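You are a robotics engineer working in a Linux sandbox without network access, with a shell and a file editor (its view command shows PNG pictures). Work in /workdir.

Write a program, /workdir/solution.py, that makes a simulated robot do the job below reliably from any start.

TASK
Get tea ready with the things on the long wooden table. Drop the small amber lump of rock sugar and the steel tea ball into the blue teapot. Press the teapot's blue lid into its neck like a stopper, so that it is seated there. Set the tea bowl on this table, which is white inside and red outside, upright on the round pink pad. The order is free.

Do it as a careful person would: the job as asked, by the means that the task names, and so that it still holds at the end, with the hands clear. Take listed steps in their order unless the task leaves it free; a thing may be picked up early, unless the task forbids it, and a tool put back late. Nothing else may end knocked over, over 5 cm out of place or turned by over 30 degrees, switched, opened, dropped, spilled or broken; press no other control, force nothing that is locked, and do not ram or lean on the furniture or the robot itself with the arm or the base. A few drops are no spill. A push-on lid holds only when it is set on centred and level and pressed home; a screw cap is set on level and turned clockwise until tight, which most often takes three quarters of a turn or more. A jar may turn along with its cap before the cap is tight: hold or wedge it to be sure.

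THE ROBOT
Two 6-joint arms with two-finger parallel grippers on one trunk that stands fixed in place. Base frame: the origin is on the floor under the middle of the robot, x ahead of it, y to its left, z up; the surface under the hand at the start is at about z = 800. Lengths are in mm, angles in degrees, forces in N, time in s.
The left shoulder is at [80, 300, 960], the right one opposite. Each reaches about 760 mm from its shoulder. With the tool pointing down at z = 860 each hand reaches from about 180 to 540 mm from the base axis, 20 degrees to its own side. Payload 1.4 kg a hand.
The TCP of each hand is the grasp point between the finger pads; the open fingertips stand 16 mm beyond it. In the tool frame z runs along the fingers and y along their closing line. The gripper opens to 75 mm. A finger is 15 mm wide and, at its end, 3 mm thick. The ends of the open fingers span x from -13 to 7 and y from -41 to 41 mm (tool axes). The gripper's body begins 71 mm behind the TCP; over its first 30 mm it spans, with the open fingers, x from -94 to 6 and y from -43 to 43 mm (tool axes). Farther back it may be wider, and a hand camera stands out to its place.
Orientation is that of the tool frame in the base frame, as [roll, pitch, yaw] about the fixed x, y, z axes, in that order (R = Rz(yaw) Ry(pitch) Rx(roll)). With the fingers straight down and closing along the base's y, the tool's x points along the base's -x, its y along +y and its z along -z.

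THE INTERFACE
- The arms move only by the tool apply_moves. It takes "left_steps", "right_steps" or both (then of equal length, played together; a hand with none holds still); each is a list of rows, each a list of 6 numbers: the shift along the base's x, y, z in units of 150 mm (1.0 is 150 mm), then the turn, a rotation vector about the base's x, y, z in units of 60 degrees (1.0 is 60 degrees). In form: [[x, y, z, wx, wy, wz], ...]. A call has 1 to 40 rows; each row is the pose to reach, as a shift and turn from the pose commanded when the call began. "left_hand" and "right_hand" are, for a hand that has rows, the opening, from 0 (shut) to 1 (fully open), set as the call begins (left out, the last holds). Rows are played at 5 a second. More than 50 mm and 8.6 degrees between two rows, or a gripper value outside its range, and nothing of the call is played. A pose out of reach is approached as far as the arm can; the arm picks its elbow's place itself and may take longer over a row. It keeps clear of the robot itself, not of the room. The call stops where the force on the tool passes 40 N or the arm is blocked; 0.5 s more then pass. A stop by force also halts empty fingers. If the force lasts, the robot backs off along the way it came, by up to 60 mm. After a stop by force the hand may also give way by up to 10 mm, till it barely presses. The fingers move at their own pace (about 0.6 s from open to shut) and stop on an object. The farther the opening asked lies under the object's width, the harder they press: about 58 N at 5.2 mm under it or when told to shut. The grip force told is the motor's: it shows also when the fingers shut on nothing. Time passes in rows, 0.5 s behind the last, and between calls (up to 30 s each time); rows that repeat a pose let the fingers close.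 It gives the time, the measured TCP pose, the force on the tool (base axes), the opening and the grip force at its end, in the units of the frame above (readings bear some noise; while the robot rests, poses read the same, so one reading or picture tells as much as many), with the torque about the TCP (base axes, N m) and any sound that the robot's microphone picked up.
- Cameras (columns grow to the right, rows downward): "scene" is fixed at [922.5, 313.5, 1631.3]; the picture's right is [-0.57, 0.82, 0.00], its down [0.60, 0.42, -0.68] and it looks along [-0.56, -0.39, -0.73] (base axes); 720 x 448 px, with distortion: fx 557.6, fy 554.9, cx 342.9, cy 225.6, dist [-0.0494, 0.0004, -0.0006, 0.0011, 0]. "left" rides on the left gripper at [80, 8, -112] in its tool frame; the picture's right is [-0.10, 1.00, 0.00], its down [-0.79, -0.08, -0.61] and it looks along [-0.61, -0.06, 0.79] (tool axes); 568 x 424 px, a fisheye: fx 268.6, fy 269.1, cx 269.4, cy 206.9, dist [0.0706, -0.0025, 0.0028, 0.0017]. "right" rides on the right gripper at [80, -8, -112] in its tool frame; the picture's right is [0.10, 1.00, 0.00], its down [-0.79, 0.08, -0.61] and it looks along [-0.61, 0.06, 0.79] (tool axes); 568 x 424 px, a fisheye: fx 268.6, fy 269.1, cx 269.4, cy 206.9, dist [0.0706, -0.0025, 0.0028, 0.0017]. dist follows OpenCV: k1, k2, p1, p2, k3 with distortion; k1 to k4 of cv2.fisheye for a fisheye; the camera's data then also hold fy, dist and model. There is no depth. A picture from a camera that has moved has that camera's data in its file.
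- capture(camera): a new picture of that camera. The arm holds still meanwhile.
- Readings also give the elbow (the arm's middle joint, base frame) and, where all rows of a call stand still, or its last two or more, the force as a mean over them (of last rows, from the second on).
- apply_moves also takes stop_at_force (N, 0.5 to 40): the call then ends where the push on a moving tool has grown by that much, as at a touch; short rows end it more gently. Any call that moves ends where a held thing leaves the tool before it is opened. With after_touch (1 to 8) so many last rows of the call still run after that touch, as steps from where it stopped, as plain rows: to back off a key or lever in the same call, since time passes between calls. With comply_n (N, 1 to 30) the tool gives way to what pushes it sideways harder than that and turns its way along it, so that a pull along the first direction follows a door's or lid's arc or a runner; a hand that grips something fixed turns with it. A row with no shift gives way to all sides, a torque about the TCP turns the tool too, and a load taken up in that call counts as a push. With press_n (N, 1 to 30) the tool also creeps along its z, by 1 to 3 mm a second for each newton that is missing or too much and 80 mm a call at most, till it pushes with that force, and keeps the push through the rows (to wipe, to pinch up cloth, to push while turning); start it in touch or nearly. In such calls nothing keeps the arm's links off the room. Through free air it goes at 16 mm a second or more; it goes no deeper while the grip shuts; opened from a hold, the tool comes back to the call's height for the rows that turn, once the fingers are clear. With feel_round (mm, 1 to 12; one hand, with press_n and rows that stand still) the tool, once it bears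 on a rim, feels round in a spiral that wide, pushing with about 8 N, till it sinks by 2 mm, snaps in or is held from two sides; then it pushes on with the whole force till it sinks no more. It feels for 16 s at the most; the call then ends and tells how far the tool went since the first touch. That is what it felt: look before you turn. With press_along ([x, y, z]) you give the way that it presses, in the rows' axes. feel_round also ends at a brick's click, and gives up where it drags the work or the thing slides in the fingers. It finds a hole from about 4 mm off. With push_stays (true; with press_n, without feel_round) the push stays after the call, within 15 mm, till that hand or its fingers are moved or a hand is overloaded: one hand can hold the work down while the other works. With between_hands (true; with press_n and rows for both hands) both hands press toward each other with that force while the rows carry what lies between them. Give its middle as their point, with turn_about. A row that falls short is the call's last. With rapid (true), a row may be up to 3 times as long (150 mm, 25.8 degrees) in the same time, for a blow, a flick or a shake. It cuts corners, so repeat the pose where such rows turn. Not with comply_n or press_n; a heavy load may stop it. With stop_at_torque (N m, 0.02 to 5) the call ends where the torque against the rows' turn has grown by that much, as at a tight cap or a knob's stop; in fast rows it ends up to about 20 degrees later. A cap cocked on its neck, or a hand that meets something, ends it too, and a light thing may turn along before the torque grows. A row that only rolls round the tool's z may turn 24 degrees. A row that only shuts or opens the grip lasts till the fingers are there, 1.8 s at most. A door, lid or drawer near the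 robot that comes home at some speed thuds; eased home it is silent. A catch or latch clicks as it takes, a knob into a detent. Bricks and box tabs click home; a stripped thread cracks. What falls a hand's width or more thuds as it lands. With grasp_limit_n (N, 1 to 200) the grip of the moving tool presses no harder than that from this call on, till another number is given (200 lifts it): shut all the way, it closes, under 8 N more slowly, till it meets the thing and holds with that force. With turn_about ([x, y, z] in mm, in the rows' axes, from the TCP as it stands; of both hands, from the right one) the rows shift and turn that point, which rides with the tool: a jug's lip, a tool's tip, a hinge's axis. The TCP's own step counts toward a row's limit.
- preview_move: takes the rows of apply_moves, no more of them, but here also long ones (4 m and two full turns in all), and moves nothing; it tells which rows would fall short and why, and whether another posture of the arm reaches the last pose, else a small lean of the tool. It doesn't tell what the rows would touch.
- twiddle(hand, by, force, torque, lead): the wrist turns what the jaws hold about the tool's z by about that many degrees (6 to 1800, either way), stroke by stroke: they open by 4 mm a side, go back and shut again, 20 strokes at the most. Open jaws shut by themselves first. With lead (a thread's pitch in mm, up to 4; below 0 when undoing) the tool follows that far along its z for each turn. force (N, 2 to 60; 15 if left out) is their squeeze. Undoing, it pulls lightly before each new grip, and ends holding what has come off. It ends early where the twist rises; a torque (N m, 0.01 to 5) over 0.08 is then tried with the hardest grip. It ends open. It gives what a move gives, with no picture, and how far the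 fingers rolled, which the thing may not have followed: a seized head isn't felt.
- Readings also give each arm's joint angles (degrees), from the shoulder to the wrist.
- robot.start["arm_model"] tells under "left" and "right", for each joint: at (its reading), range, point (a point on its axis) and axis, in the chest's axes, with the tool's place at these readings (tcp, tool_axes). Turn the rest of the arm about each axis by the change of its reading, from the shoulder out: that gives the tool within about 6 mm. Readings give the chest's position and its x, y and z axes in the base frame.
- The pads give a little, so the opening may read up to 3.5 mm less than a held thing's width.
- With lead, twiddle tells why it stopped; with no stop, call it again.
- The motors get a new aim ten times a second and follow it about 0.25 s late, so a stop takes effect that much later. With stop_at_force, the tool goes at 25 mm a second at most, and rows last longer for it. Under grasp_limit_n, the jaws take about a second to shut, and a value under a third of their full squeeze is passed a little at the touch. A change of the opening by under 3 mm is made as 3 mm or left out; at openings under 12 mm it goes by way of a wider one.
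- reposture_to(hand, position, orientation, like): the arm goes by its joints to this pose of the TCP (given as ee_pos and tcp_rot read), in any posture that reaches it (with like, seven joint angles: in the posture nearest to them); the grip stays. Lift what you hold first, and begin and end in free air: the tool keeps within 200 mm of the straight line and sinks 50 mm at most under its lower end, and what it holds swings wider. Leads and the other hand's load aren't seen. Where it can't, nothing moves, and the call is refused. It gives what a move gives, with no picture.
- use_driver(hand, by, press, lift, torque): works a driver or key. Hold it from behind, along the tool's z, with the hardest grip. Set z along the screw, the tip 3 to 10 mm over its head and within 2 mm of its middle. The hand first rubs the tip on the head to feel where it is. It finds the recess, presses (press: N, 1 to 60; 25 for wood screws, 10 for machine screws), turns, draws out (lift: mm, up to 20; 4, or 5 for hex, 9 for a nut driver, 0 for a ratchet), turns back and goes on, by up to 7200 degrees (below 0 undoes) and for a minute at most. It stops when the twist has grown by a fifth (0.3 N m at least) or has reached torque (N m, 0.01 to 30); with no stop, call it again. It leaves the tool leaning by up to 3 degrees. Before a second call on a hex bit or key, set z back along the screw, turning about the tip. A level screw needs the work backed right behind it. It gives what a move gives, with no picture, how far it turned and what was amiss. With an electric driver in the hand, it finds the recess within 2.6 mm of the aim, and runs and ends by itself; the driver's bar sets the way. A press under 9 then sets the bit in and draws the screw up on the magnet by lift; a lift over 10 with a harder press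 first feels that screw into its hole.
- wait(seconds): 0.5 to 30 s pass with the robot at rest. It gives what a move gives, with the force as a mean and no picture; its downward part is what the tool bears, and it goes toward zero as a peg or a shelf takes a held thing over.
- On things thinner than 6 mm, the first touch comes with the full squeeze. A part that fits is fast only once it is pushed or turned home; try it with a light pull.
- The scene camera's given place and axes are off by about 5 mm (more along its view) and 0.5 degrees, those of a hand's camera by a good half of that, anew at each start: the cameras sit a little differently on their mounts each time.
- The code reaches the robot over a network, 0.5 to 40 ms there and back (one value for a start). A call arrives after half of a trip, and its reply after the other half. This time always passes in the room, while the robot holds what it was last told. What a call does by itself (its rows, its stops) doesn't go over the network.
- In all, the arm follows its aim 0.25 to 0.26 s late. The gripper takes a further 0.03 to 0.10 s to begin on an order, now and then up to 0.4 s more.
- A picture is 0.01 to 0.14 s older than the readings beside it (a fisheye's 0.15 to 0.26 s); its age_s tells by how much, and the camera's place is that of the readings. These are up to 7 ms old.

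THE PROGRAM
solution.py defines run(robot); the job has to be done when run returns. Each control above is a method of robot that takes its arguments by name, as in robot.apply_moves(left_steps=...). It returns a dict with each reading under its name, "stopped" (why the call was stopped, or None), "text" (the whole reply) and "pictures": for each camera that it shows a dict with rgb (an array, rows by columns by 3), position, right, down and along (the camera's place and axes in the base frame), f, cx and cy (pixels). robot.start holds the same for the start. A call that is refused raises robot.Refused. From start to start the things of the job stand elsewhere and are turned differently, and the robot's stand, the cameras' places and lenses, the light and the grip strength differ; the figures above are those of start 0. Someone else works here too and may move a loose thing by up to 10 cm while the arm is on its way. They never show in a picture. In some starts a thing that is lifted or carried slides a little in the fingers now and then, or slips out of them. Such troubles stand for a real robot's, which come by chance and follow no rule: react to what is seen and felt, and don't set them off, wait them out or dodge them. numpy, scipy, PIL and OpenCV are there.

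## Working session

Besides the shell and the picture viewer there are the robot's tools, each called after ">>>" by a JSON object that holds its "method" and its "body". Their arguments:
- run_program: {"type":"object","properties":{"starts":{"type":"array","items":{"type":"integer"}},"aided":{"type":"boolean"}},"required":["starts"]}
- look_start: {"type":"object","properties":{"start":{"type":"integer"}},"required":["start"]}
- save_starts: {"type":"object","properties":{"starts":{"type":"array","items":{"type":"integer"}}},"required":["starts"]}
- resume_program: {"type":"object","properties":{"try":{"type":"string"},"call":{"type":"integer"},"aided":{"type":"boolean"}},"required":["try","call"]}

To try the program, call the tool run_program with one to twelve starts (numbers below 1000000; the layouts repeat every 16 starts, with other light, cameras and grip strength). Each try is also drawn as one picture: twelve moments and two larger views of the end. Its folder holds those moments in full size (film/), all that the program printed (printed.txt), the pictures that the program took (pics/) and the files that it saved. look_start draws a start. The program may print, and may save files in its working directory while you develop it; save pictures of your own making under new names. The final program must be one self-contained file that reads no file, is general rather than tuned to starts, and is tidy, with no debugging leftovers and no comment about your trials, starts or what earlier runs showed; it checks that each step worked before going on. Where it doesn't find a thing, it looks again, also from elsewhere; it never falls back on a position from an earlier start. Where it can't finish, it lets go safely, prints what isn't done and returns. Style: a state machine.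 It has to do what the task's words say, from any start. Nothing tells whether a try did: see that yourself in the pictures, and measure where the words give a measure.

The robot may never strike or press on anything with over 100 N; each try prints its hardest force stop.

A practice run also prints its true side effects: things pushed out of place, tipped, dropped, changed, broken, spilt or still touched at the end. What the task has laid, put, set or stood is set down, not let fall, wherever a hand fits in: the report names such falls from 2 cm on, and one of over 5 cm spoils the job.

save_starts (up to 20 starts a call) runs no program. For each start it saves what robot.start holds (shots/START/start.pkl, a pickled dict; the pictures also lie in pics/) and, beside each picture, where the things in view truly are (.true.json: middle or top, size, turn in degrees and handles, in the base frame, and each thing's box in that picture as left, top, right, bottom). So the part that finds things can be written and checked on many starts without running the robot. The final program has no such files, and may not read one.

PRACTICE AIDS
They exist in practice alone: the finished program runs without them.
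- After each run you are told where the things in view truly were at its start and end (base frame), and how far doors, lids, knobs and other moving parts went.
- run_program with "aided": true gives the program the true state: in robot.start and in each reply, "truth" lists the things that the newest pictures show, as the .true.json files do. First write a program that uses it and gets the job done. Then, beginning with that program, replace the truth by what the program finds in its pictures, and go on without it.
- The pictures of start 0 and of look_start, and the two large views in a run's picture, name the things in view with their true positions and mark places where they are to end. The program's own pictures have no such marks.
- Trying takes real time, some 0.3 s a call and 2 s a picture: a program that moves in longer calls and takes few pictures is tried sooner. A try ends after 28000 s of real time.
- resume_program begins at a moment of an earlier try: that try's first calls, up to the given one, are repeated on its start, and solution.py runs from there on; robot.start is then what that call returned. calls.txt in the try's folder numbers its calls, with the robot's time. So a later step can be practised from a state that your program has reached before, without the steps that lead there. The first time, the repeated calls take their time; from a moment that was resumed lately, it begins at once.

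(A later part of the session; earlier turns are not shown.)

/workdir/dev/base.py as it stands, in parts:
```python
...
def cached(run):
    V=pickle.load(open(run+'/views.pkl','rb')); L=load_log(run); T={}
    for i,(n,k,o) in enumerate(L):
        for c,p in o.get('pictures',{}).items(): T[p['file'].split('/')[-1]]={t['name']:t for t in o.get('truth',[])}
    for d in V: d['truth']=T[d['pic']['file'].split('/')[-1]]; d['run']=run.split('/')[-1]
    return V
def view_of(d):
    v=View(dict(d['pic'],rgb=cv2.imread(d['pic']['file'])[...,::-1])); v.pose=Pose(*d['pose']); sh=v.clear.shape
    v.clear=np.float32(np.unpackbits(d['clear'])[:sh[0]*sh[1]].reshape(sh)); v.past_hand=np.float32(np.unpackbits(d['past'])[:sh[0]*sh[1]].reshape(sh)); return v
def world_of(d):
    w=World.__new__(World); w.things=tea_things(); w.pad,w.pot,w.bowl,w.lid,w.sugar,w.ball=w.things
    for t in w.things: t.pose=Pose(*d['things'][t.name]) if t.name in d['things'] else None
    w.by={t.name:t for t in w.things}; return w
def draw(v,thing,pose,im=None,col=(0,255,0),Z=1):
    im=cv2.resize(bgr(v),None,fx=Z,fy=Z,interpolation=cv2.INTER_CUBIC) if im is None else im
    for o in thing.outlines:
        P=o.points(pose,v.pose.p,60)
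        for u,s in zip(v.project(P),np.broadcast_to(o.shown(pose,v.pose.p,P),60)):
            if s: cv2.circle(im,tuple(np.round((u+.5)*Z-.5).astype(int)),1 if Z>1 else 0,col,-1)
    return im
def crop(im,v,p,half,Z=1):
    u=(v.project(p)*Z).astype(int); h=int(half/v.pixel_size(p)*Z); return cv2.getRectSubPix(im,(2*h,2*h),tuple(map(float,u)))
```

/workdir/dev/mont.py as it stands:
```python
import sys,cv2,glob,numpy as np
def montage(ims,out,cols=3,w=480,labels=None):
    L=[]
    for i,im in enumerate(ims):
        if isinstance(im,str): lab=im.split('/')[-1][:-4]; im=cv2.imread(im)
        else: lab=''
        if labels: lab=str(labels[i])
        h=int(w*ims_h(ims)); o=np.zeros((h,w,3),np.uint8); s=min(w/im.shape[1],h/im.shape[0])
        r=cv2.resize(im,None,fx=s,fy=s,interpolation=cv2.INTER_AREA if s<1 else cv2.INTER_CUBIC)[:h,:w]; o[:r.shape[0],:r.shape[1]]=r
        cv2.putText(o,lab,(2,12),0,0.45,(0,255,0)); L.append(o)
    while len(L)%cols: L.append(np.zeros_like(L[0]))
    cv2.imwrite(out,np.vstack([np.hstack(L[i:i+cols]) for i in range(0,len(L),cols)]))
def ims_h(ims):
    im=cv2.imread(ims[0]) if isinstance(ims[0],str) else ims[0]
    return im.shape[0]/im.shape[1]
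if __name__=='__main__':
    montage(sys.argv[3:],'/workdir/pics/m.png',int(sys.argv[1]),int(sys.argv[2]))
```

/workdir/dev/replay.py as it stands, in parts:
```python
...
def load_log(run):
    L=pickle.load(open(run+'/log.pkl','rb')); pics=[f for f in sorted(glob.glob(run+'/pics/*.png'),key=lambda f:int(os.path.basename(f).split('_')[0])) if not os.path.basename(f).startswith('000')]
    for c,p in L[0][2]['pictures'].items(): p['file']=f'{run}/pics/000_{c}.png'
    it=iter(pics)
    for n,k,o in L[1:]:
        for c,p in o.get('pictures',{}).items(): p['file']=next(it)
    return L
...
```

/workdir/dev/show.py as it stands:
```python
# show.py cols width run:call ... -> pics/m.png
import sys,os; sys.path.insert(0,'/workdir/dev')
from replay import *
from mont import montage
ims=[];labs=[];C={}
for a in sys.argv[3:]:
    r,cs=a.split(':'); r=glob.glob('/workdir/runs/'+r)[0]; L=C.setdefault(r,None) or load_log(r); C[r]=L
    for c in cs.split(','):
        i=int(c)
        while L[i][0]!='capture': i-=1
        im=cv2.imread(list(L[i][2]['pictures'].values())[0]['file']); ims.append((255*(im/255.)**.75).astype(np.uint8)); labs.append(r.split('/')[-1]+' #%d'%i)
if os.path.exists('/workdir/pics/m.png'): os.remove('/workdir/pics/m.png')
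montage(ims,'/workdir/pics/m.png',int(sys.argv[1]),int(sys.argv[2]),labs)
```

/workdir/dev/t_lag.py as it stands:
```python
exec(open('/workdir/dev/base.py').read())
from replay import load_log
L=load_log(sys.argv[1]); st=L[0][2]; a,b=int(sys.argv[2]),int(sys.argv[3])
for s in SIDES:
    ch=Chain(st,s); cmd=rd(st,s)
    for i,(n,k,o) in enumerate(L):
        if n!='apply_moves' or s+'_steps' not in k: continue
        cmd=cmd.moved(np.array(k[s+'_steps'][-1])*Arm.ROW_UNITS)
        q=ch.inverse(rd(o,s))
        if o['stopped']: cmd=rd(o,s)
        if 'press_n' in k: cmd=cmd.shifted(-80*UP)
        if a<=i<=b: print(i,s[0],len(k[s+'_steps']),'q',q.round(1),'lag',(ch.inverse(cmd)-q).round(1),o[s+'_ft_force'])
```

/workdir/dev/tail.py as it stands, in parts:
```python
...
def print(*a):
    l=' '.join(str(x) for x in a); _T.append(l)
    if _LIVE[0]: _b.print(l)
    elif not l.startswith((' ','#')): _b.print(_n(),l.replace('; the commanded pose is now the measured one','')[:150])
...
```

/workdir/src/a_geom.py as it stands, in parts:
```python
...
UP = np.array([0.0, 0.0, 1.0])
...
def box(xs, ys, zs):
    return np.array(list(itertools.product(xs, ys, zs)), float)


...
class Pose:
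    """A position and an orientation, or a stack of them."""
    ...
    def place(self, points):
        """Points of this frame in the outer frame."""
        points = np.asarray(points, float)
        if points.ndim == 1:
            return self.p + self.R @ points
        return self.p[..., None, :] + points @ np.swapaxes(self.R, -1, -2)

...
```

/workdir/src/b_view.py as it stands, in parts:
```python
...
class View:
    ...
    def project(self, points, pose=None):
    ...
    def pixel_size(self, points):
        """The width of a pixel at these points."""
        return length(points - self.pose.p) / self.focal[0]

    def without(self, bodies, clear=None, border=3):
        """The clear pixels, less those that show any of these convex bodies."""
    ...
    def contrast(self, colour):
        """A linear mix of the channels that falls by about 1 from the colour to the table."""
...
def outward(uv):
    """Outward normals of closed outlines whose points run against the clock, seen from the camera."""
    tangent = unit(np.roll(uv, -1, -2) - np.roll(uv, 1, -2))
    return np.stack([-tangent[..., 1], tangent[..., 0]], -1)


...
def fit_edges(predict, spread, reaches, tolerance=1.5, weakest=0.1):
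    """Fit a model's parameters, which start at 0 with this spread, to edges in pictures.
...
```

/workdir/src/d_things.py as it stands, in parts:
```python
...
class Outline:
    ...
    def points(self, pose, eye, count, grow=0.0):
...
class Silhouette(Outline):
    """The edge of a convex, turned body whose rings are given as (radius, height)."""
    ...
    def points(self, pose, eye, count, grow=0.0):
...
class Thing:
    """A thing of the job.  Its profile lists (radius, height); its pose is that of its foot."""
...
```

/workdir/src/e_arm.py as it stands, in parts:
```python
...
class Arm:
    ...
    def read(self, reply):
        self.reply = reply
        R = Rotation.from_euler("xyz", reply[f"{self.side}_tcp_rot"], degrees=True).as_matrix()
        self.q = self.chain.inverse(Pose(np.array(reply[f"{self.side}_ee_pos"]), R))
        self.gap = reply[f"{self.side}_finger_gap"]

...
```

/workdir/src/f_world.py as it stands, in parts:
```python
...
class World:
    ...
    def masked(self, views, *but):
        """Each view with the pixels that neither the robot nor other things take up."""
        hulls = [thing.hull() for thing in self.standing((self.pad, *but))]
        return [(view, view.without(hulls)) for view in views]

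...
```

View /workdir/pics/m.png

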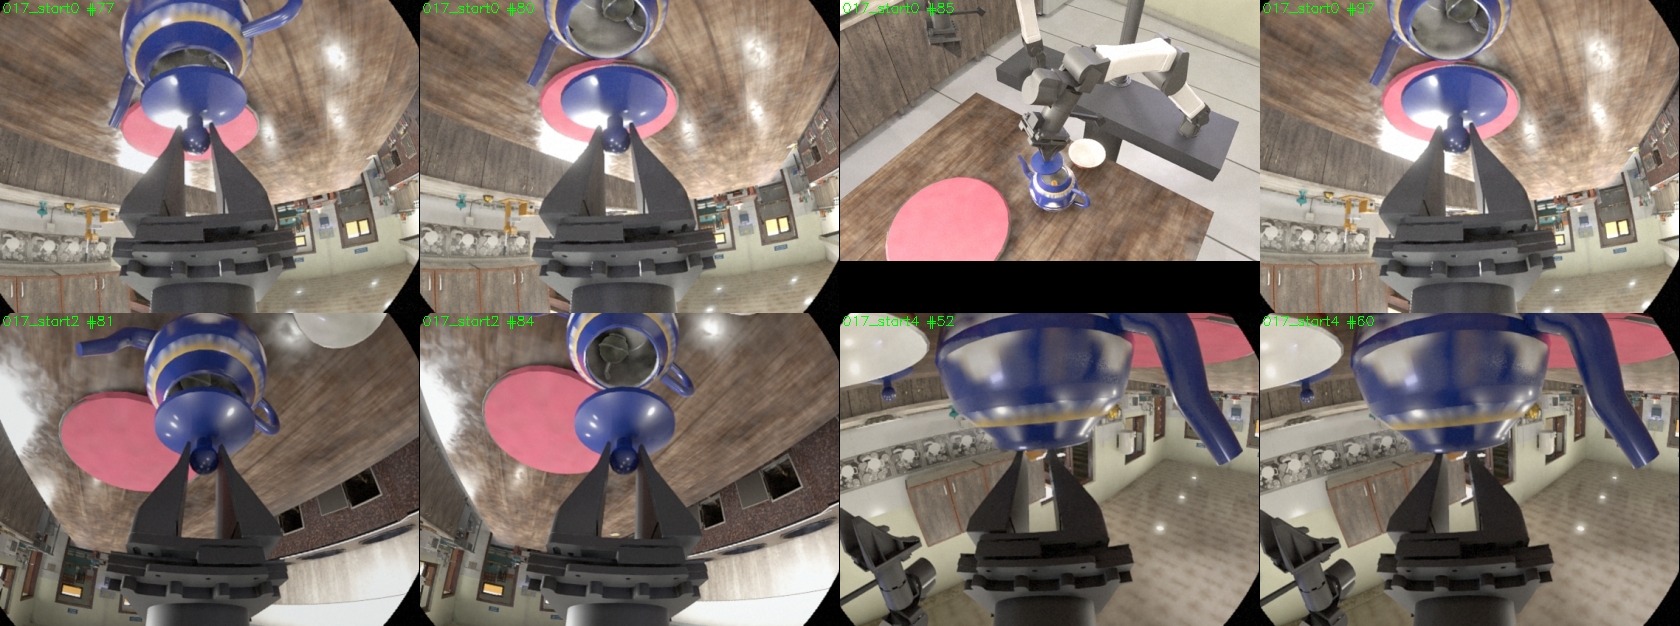

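```bash
cd /workdir && sed -n '/#7[0-9] STATE choose/,/#93/p' runs/017_start6/trace.txt | cut -c1-170 | head -30; sed -n '/#1[23][0-9] STATE choose/,/#141/p' runs/017_start6/trace.txt | cut -c1-210; grep -A3 -B4 "bowl has moved" runs/017_start[46]/trace.txt | cut -c18-190; sed -n '2,22p' runs/017_start7/trace.txt | cut -c1-150; python3 dev/t_lag.py runs/017_start6 84 88;  python3 dev/t_lag.py runs/017_start6 130 137; python3 dev/show.py 4 420 017_start6:86,90,135,158 017_start4:109 017_start7:16,22,13
```

```text
race.txt-#103 STATE choose ['tea bowl']
race.txt-#105 STATE fetch ['tea bowl']
race.txt-   #107 locate tea bowl 1 True [ 389.8 -258.9  799.5] [-1.  -0.6 -0.5] (0.66 0.83 0.7) (0.51 0.28 0.5 @489,-202)
race.txt-   #109 locate tea bowl 1 True [ 374.9 -170.   800.8] [-15.   88.9   1.2] (0.76 0.91 0.7)
race.txt:Setback: the tea bowl has moved
race.txt-#109 STATE recover ['tea bowl']
race.txt-#110 STATE choose ['tea bowl']
race.txt-#112 STATE fetch ['tea bowl']

race.txt-   #156 grip left 34 -> 34.0 0.1 [537.6 101.8 822.6] lean 9
race.txt-  #157 !! None ['stops so far: 1']
race.txt-   #157 push [-19.7  -4.6  23.3   0.9   2.1  -0.1] lag [ -0.5   1.6 -13.   10.3   0.   -0.5] F [6.3, -2.2, -0.3] [0.03, 0.02, -0.04]
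race.txt-   #158 locate tea bowl 1 True [637.5  46.9 815.7] [ 51.3 -32.9  39.9] (0.74 0.51 0.6)
race.txt:Setback: the tea bowl has moved
race.txt-#158 STATE recover ['tea bowl']
race.txt-  #159 !! None ['stops so far: 1']
race.txt-   #159 push [-11.9  -3.3  11.4   0.6   1.6  -0.1] lag [ -0.7   2.8 -14.4  11.9  -0.   -0.8] F [2.6, -0.5, -1.4] [-0.02, -0.05, -0.03]
   #13 look 274 [-2.4 -8.8 -0.8 -0.9 -1.8  7.3]
   #13 look 485 [-1.4 -4.3 -0.2 -0.2  0.2 -0.2]
   #13 look 383 [ 5.6 -5.1  2.6  1.1  2.2 -1.4]
   #13 look 421 [-2.2  4.6  2.2  0.4  0.1  0.1]
   #13 locate pad 5 True [689.7  34.7 798.9]  (0.84 0.47 2.9)
   #13 locate teapot 5 True [423.  191.2 800.9]  (0.44 0.63 9.2) (0.30 0.34 6.9 @419,186)
   #13 locate tea bowl 5 True [278.4 152.4 800.6]  (0.77 0.92 2.5)
   #13 locate lid 5 True [ 438.7 -162.7  801. ]  (0.85 0.80 4.7)
   #13 locate sugar 5 True [386.1 353.2 800.2]  (0.72 0.90 2.0)
   #13 locate tea ball 5 True [371.4 429.2 799.4]  (0.67 0.66 3.0)
#13 STATE choose ['tea ball']
#14 STATE fetch ['tea ball']
   #15 push [  68.4  -53.6 -111.1   -8.5    9.3    8.4] lag [-0.2  0.5  0.4 -0.5 -0.3 -0.1] F [0.6, 0.2, 1.2] [-0.08, -0.02, -0.04]
   #16 look 284 [ 2.9  1.3 -1.2 -0.2 -0.3  0.1]
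   #16 locate tea ball 1 True [425.1 416.5 800.2] [ 53.7 -12.7   0.7] (0.62 0.70 0.8)
Setback: the tea ball has moved
#16 STATE recover ['tea ball']
   #17 push [ 0.3  0.5 57.9  0.1  0.1  0.1] lag [ 0.1 -0.9 -0.5  0.3 -0.1  0.3] F [0.8, -0.5, -0.8] [0.01, -0.06, 0.02]
#17 STATE choose ['tea ball']
   #18 push [-75.5  53.3  51.9   7.9  -7.1 -15.3] lag [ 0.2 -0.5  0.3 -0.1  0.2  0.2] F [3.0, 1.8, 2.7] [0.01, 0.03, 0.02]
#19 STATE fetch ['tea ball']
84 l 2 q [-22.5   3.7  94.9  41.9   0.9   2.5] lag [ 0.1 -0.4  0.1 -0.4  0.3 -0.1] [2.7, -1.2, 0.8]
85 l 6 q [-22.5   3.9  97.9  38.    1.    2.5] lag [ 0.2  0.8  0.3 -0.3  0.3 -0.2] [-0.6, 0.4, 2.6]
87 l 15 q [-22.4   4.2  97.9  38.    1.6   2.3] lag [0. 0. 0. 0. 0. 0.] [-0.7, 0.9, 6.2]
88 l 4 q [-22.4   4.1  94.4  43.4   1.4   2.3] lag [ 0.1 -1.3 -1.6 -0.1  0.2 -0. ] [0.3, -0.2, -1.9]
131 l 21 q [-17.5  11.8  69.6  59.8   8.8 -69.2] lag [-1.2  1.8 -6.2  2.7 -3.4 -1.4] [-7.1, 2.8, -5.9]
132 l 20 q [ -23.3   54.7   35.4   64.4   -5.1 -102.7] lag [ -0.8   5.5 -13.8   8.3  -3.   -1. ] [-3.4, 2.2, -0.4]
134 l 8 q [ -23.1   55.9   40.9   56.    -5.1 -102.5] lag [ -0.4   6.4 -10.6   8.1  -3.   -0.2] [-6.5, 1.9, 4.6]
136 l 4 q [ -23.2   55.6   40.5   56.5   -5.1 -102.4] lag [ -0.4   6.7 -10.2   7.7  -3.1  -0.3] [-5.9, 2.9, -0.3]
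137 l 4 q [ -23.    55.4   44.8   53.5   -5.  -102.4] lag [ -0.6   8.5 -23.6  19.1  -3.2  -0.3] [-0.6, -0.4, -1.7]
```

View /workdir/pics/m.png

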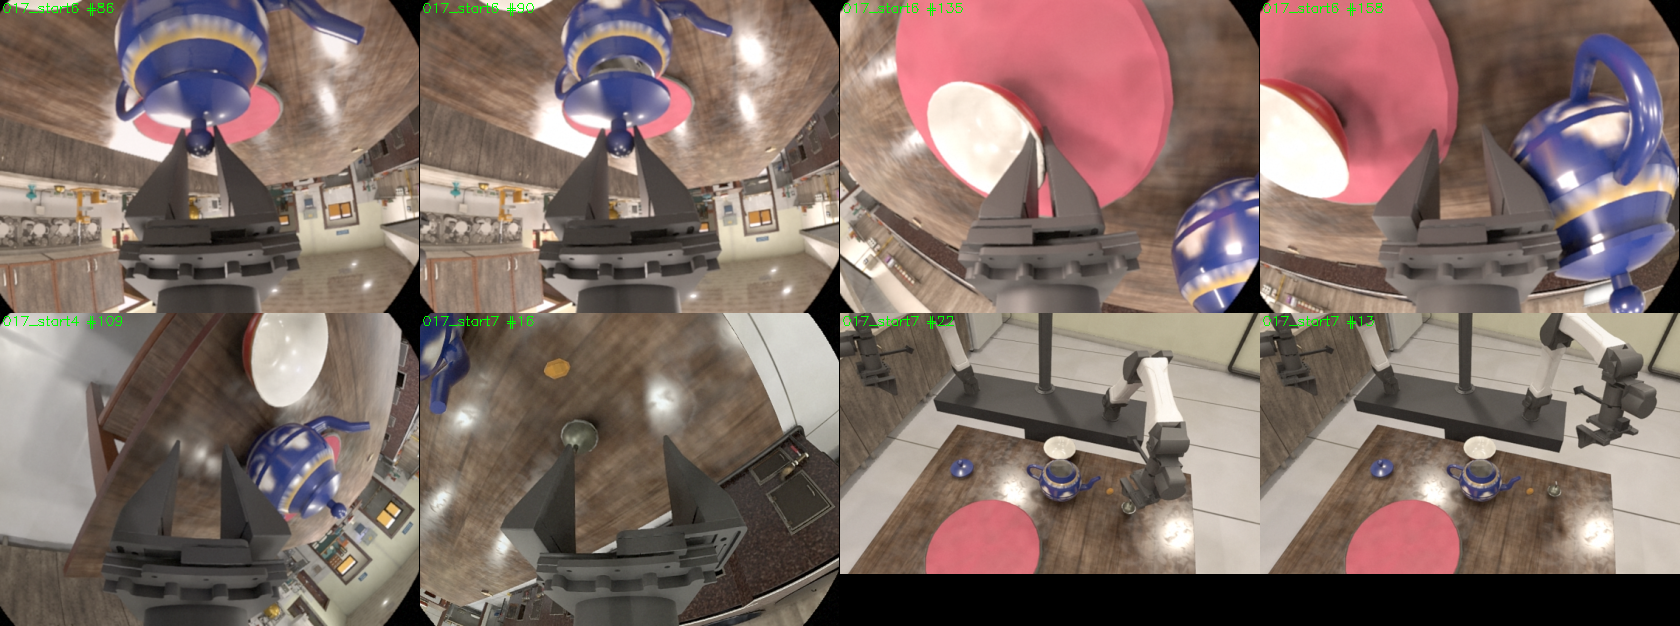

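```bash
cd /workdir && grep -v "^#.*STATE" runs/017_start6/trace.txt | grep -v "stops so far" | awk '/#8[3-9] |#9[0-9] |#10[0-9] |#12[6-9] |#13[0-7] /' | cut -c1-200; sed -n '22,34p' runs/017_start7/trace.txt | cut -c1-150; python3 - <<'EOF'
import sys; sys.path.insert(0,'dev')
from replay import *
L=load_log('runs/017_start6')
for i in range(86,len(L)):
    t=[l for l in L[i][2].get('text','').split('\n') if 'reach' in l or 'short' in l or 'stopped' in l or 'command' in l]
    if t: print(i,t)
EOF
```

```text
   #86 locate teapot 1 True [426.3 150.6 800.7] [-0.3  0.2  0.6] (0.47 0.52 0.8)
   #86 load True [ 0.1  0.1 -0.5 -0.1  0.3  0.1] at [427.9 149.3 907.5] tilt 0.7 fit 0.79 0.88
   #90 locate teapot 1 True [427.2 149.7 800. ] [ 0.9 -0.8 -0.7] (0.65 0.49 1.1) (0.63 0.52 0.5 @486,115)
   #90 load True [-1.2  0.   1.4  0.1 -1.7 -0. ] at [389.1 164.6 961.7] tilt 0.5 fit 0.75 0.88
   #94 push [ 0.2  0.4  0.1 -0.2  0.1 -0.1] lag [-0.  -1.4 -1.6 -2.1 -0.3  0.2] F [-0.8, -0.9, -2.3] [-0.02, 0.05, 0.09]
   #95 push [ 2.3 -1.5  4.4 -0.4 -1.1  0. ] lag [-0.  -1.1 -1.4 -1.7 -0.2  0. ] F [-0.5, 0.6, -1.7] [0.04, -0.05, 0.01]
   #95 settled [-1.7  0.5 -3.4  0.2  0.8  0. ]
   #96 locate teapot 1 True [426.7 150.1 800.6] [-0.5  0.3  0.6] (0.41 0.57 1.3) (0.55 0.29 0.6 @475,120)
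   #96 load True [-0.1  0.   0.1  0.1 -0.1 -0.1] at [430.3 150.1 935.5] tilt 1.0 fit 0.81 0.88
   #98 push [-0.1  1.3 -4.  -0.1  0.4  0.2] lag [ 0.3 -0.2 -1.2 -1.5 -0.1 -0.1] F [0.5, 0.3, 1.0] [0.04, 0.05, -0.04]
   #101 locate teapot 1 True [426.7 150.1 800.5] [ 0.   0.  -0.1] (0.51 0.55 0.8) (0.63 0.30 0.5 @488,126)
   #101 load True [ 0.2 -0.1 -0.2 -0.1  0.1  0.1] at [426.5 149.2 918.8] tilt 0.1 fit 0.81 0.88
   #103 locate teapot 1 True [427.1 149.9 800.7] [ 0.4 -0.1  0.2] (0.50 0.51 0.8)
   #103 load True [-0.1 -0.1 -0.1 -0.1  0.2  0.1] at [429.1 148.2 907.2] tilt 0.7 fit 0.75 0.88
   #104 push [ -8.5  -0.1 -14.7   0.6   3.2  -0.6] lag [ 0.2  6.8  6.6 18.5 -1.2  0. ] F [-6.1, 2.7, 28.8] [-0.07, -0.17, -0.03]
   #105 push [ 7.9  0.5 13.6 -0.6 -2.5  0.4] lag [ 0.1 -0.3 -0.3 -2.1 -0.6 -0. ] F [-5.0, 2.4, 0.2] [-0.03, -0.09, 0.05]
   #106 locate teapot 1 True [427.1 150.1 800.5] [ 0.   0.2 -0.3] (0.53 0.55 0.8) (0.59 0.30 0.5 @495,123)
   #106 load True [-1.   0.2  0.5  0.2 -1.8 -0.1] at [429.1 148.5 906.5] tilt 2.0 fit 0.47 0.88
   #107 push [ 2.2 -0.6 -0.9 -0.  -0.4  0.1] lag [ 0.1 -0.5 -0.4 -1.3 -0.4  0. ] F [-0.7, 0.2, 2.9] [-0.03, 0.05, -0.01]
   #107 grip left 46 -> 45.9 0.1 [427.9 149.7 949.5] lean 35
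   #126 push [ 0.1  0.3  0.2 -0.2  0.1  0.1] lag [-0.8 -3.4 -1.   1.3 -1.3 -1.9] F [1.3, -0.2, -0.3] [0.05, 0.05, 0.01]
   #127 push [-1.5  0.2 -0.2  0.1  0.2 -0.2] lag [-0.9 -3.4 -1.   1.1 -1.5 -2. ] F [-0.4, -0.4, -1.1] [0.03, -0.04, 0.02]
   #127 settled [ 1.7 -0.2  1.9 -0.  -0.6  0.1]
   #128 push [-1.2  0.4  0.   0.1  0.2  0.1] lag [-0.9 -3.3 -1.2  0.9 -1.5 -2. ] F [1.1, 0.0, -0.8] [0.0, 0.01, -0.01]
   #128 grip left 0 -> 6.3 40.0 [265.6 175.6 843.5] lean 28
   #129 push [-4.2  2.2 30.1  0.5  1.  -0. ] lag [-1.  -3.2 -2.3  1.3 -1.2 -2.2] F [0.5, 0.0, -3.0] [0.02, 0.01, 0.03]
   #130 load True [-2.2 -2.5 -3.3  5.4  1.  -0.3] at [277.4 126.1 832.4] tilt 5.0 fit 0.70 0.62
   #131 push [206.  -71.7 182.9  -4.9 -10.2  40.2] lag [-1.2  1.8 -6.2  2.7 -3.4 -1.4] F [-7.1, 2.8, -5.9] [0.0, 0.04, -0.1]
   #132 push [ 125.2  -59.6 -171.6    1.1   15.2   30.4] lag [ -0.8   5.5 -13.8   8.3  -3.   -1. ] F [-3.4, 2.2, -0.4] [0.02, 0.05, -0.02]
   #133 locate pad 1 True [686.6  39.  800.5] [3.3 4.3 1.7] (0.63 0.38 0.4) (0.47 0.33 0.4 @669,29) (0.41 0.38 0.4 @691,42)
   #133 load True [ 0.3  0.1 -0.7  0.2  0.  -0. ] at [642.3  44.5 841.7] tilt 1.0 fit 0.97 0.63
   #134 push [  7.7  -1.3 -30.5  -0.6  -1.6  -0.1] lag [ -0.4   6.4 -10.6   8.1  -3.   -0.2] F [-6.5, 1.9, 4.6] [0.15, -0.03, 0.07]
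   #135 load True [ 0.  -0.4 -0.1  0.3 -0.1  0. ] at [651.7  41.2 815.5] tilt 2.6 fit 0.97 0.62
   #137 push [ -6.3   4.7 -19.9   0.4   1.1   0.2] lag [ -0.2   0.6 -11.3  10.4  -0.1   0. ] F [-0.6, -0.4, -1.7] [-0.03, -0.04, 0.02]
#19 STATE fetch ['tea ball']
   #20 push [ 125.5  -67.9 -107.8   -6.6    8.    -0.3] lag [-0.   0.6 -0.3 -0.1 -0.1 -0.3] F [-4.6, -0.5, 0.2] [-0.04, 0.0, -0.02]
   #21 locate tea ball 1 False   (0.65 0.10 1.0 @430,414)
   #22 locate tea ball 2 True [442.8 413.9 798.6] [17.7 -2.6 -1.6] (0.64 0.73 1.8)
Setback: the tea ball has moved
#22 STATE recover ['tea ball']
   #23 push [ 0.3 -0.3 58.4 -0.   0.1  0.3] lag [ 0.1  0.1 -0.5  0.3 -0.1  0.1] F [-4.2, -1.4, -2.1] [0.02, -0.08, 0.0]
#23 STATE choose ['tea ball']
   #24 push [-125.1   67.2   49.7    6.3   -7.7    0.2] lag [ 0.4 -0.9  0.7 -0.5  0.3  0.5] F [2.3, 0.3, 1.9] [0.02, 0.05, 0.04]
#25 STATE fetch ['tea ball']
   #26 push [ 140.3  -67.5 -108.9   -5.6    8.1  -10.2] lag [-0.3  0.8 -0.6 -0.1 -0.1 -0.3] F [-4.6, -1.1, -0.9] [0.03, 0.01, -0.05]
   #27 locate tea ball 1 True [441.9 413.8 801.4] [-0.9 -0.1  2.8] (0.66 0.72 1.0)
   #28 push [  0.5  -0.4 -35.6   0.3  -0.1  -0.1] lag [-0.3  0.9  0.3 -0.3 -0.4 -0.4] F [-0.4, 1.1, 1.9] [-0.06, 0.02, -0.06]
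87 ['stopped in row 15 (left hand): the arm was blocked; the commanded pose is now the measured one']
136 ["left hand out of reach, approached as far as the arm can: row 1 (row 1: the arm can't take that pose from this posture; short by 0.0 mm and 3.0 degrees)"]
```

```bash
cd /workdir && cat > dev/t_prof.py <<'EOF'
exec(open('/workdir/dev/base.py').read())
items=[]
for run in ['016_start1','016_start3','017_start0','017_start4','017_start5','017_start6','017_start7']:
    V=cached('/workdir/runs/'+run); ref=world_of(V[7]).pot.pose
    for d in V[7:]:
        if d['side']=='scene' or d['todo'] in('tea bowl',None): continue
        v=view_of(d); w=world_of(d); w.pot.pose=ref
        if v.pixel_size(ref.p+60*UP)>1.1: continue
        wings=[ref.place(box((s*60,s*125),(-14,14),(25,125))) for s in (-1,1)]
        items.append((v,v.without(wings,w.masked([v],w.pot)[0][1]),Pose(np.r_[ref.p[:2],800],ref.R),run[-1]+' #%d'%d['call'],w.pot))
items=items[::2]+[i for i in items if i[3] in('4 #52','4 #49')]; print(len(items))
Z=np.array([1,12,25,40,55,70,85,100,116.]); R0=np.array([42,52,60,65,66,64,58,48,37.])
def pred(x):
    o=Silhouette('blue',(65,65,62),56,rings=tuple(zip(R0+x,Z))); out=[]
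    for v,c,pose,_,_ in items:
        uv=v.project(o.points(pose,v.pose.p,60)); out.append((v.contrast('blue'),c,uv,outward(uv),np.ones(60,bool)))
    return out
x,sh,n=fit_edges(pred,[3]*9,(8,6,4,3,3),2.0); print(R0+x,sh,n)
t=Thing('x',(Silhouette('blue',(65,65,62),56,rings=tuple(zip(R0+x,Z))),)+items[0][4].outlines[1:],(),0)
sel=items[-2:]+items[3::7][:6]
montage([crop(draw(v,t,pose,Z=2),v,pose.p+60*UP,95,2) for v,c,pose,l,_ in sel],'/workdir/pics/m.png',4,400,[i[3] for i in sel])
EOF
rm -f pics/m.png; python3 dev/t_prof.py
```

```text
92
[42.96 51.53 60.51 64.68 66.   66.54 58.48 48.   39.12] 0.3449197860962567 1496
```

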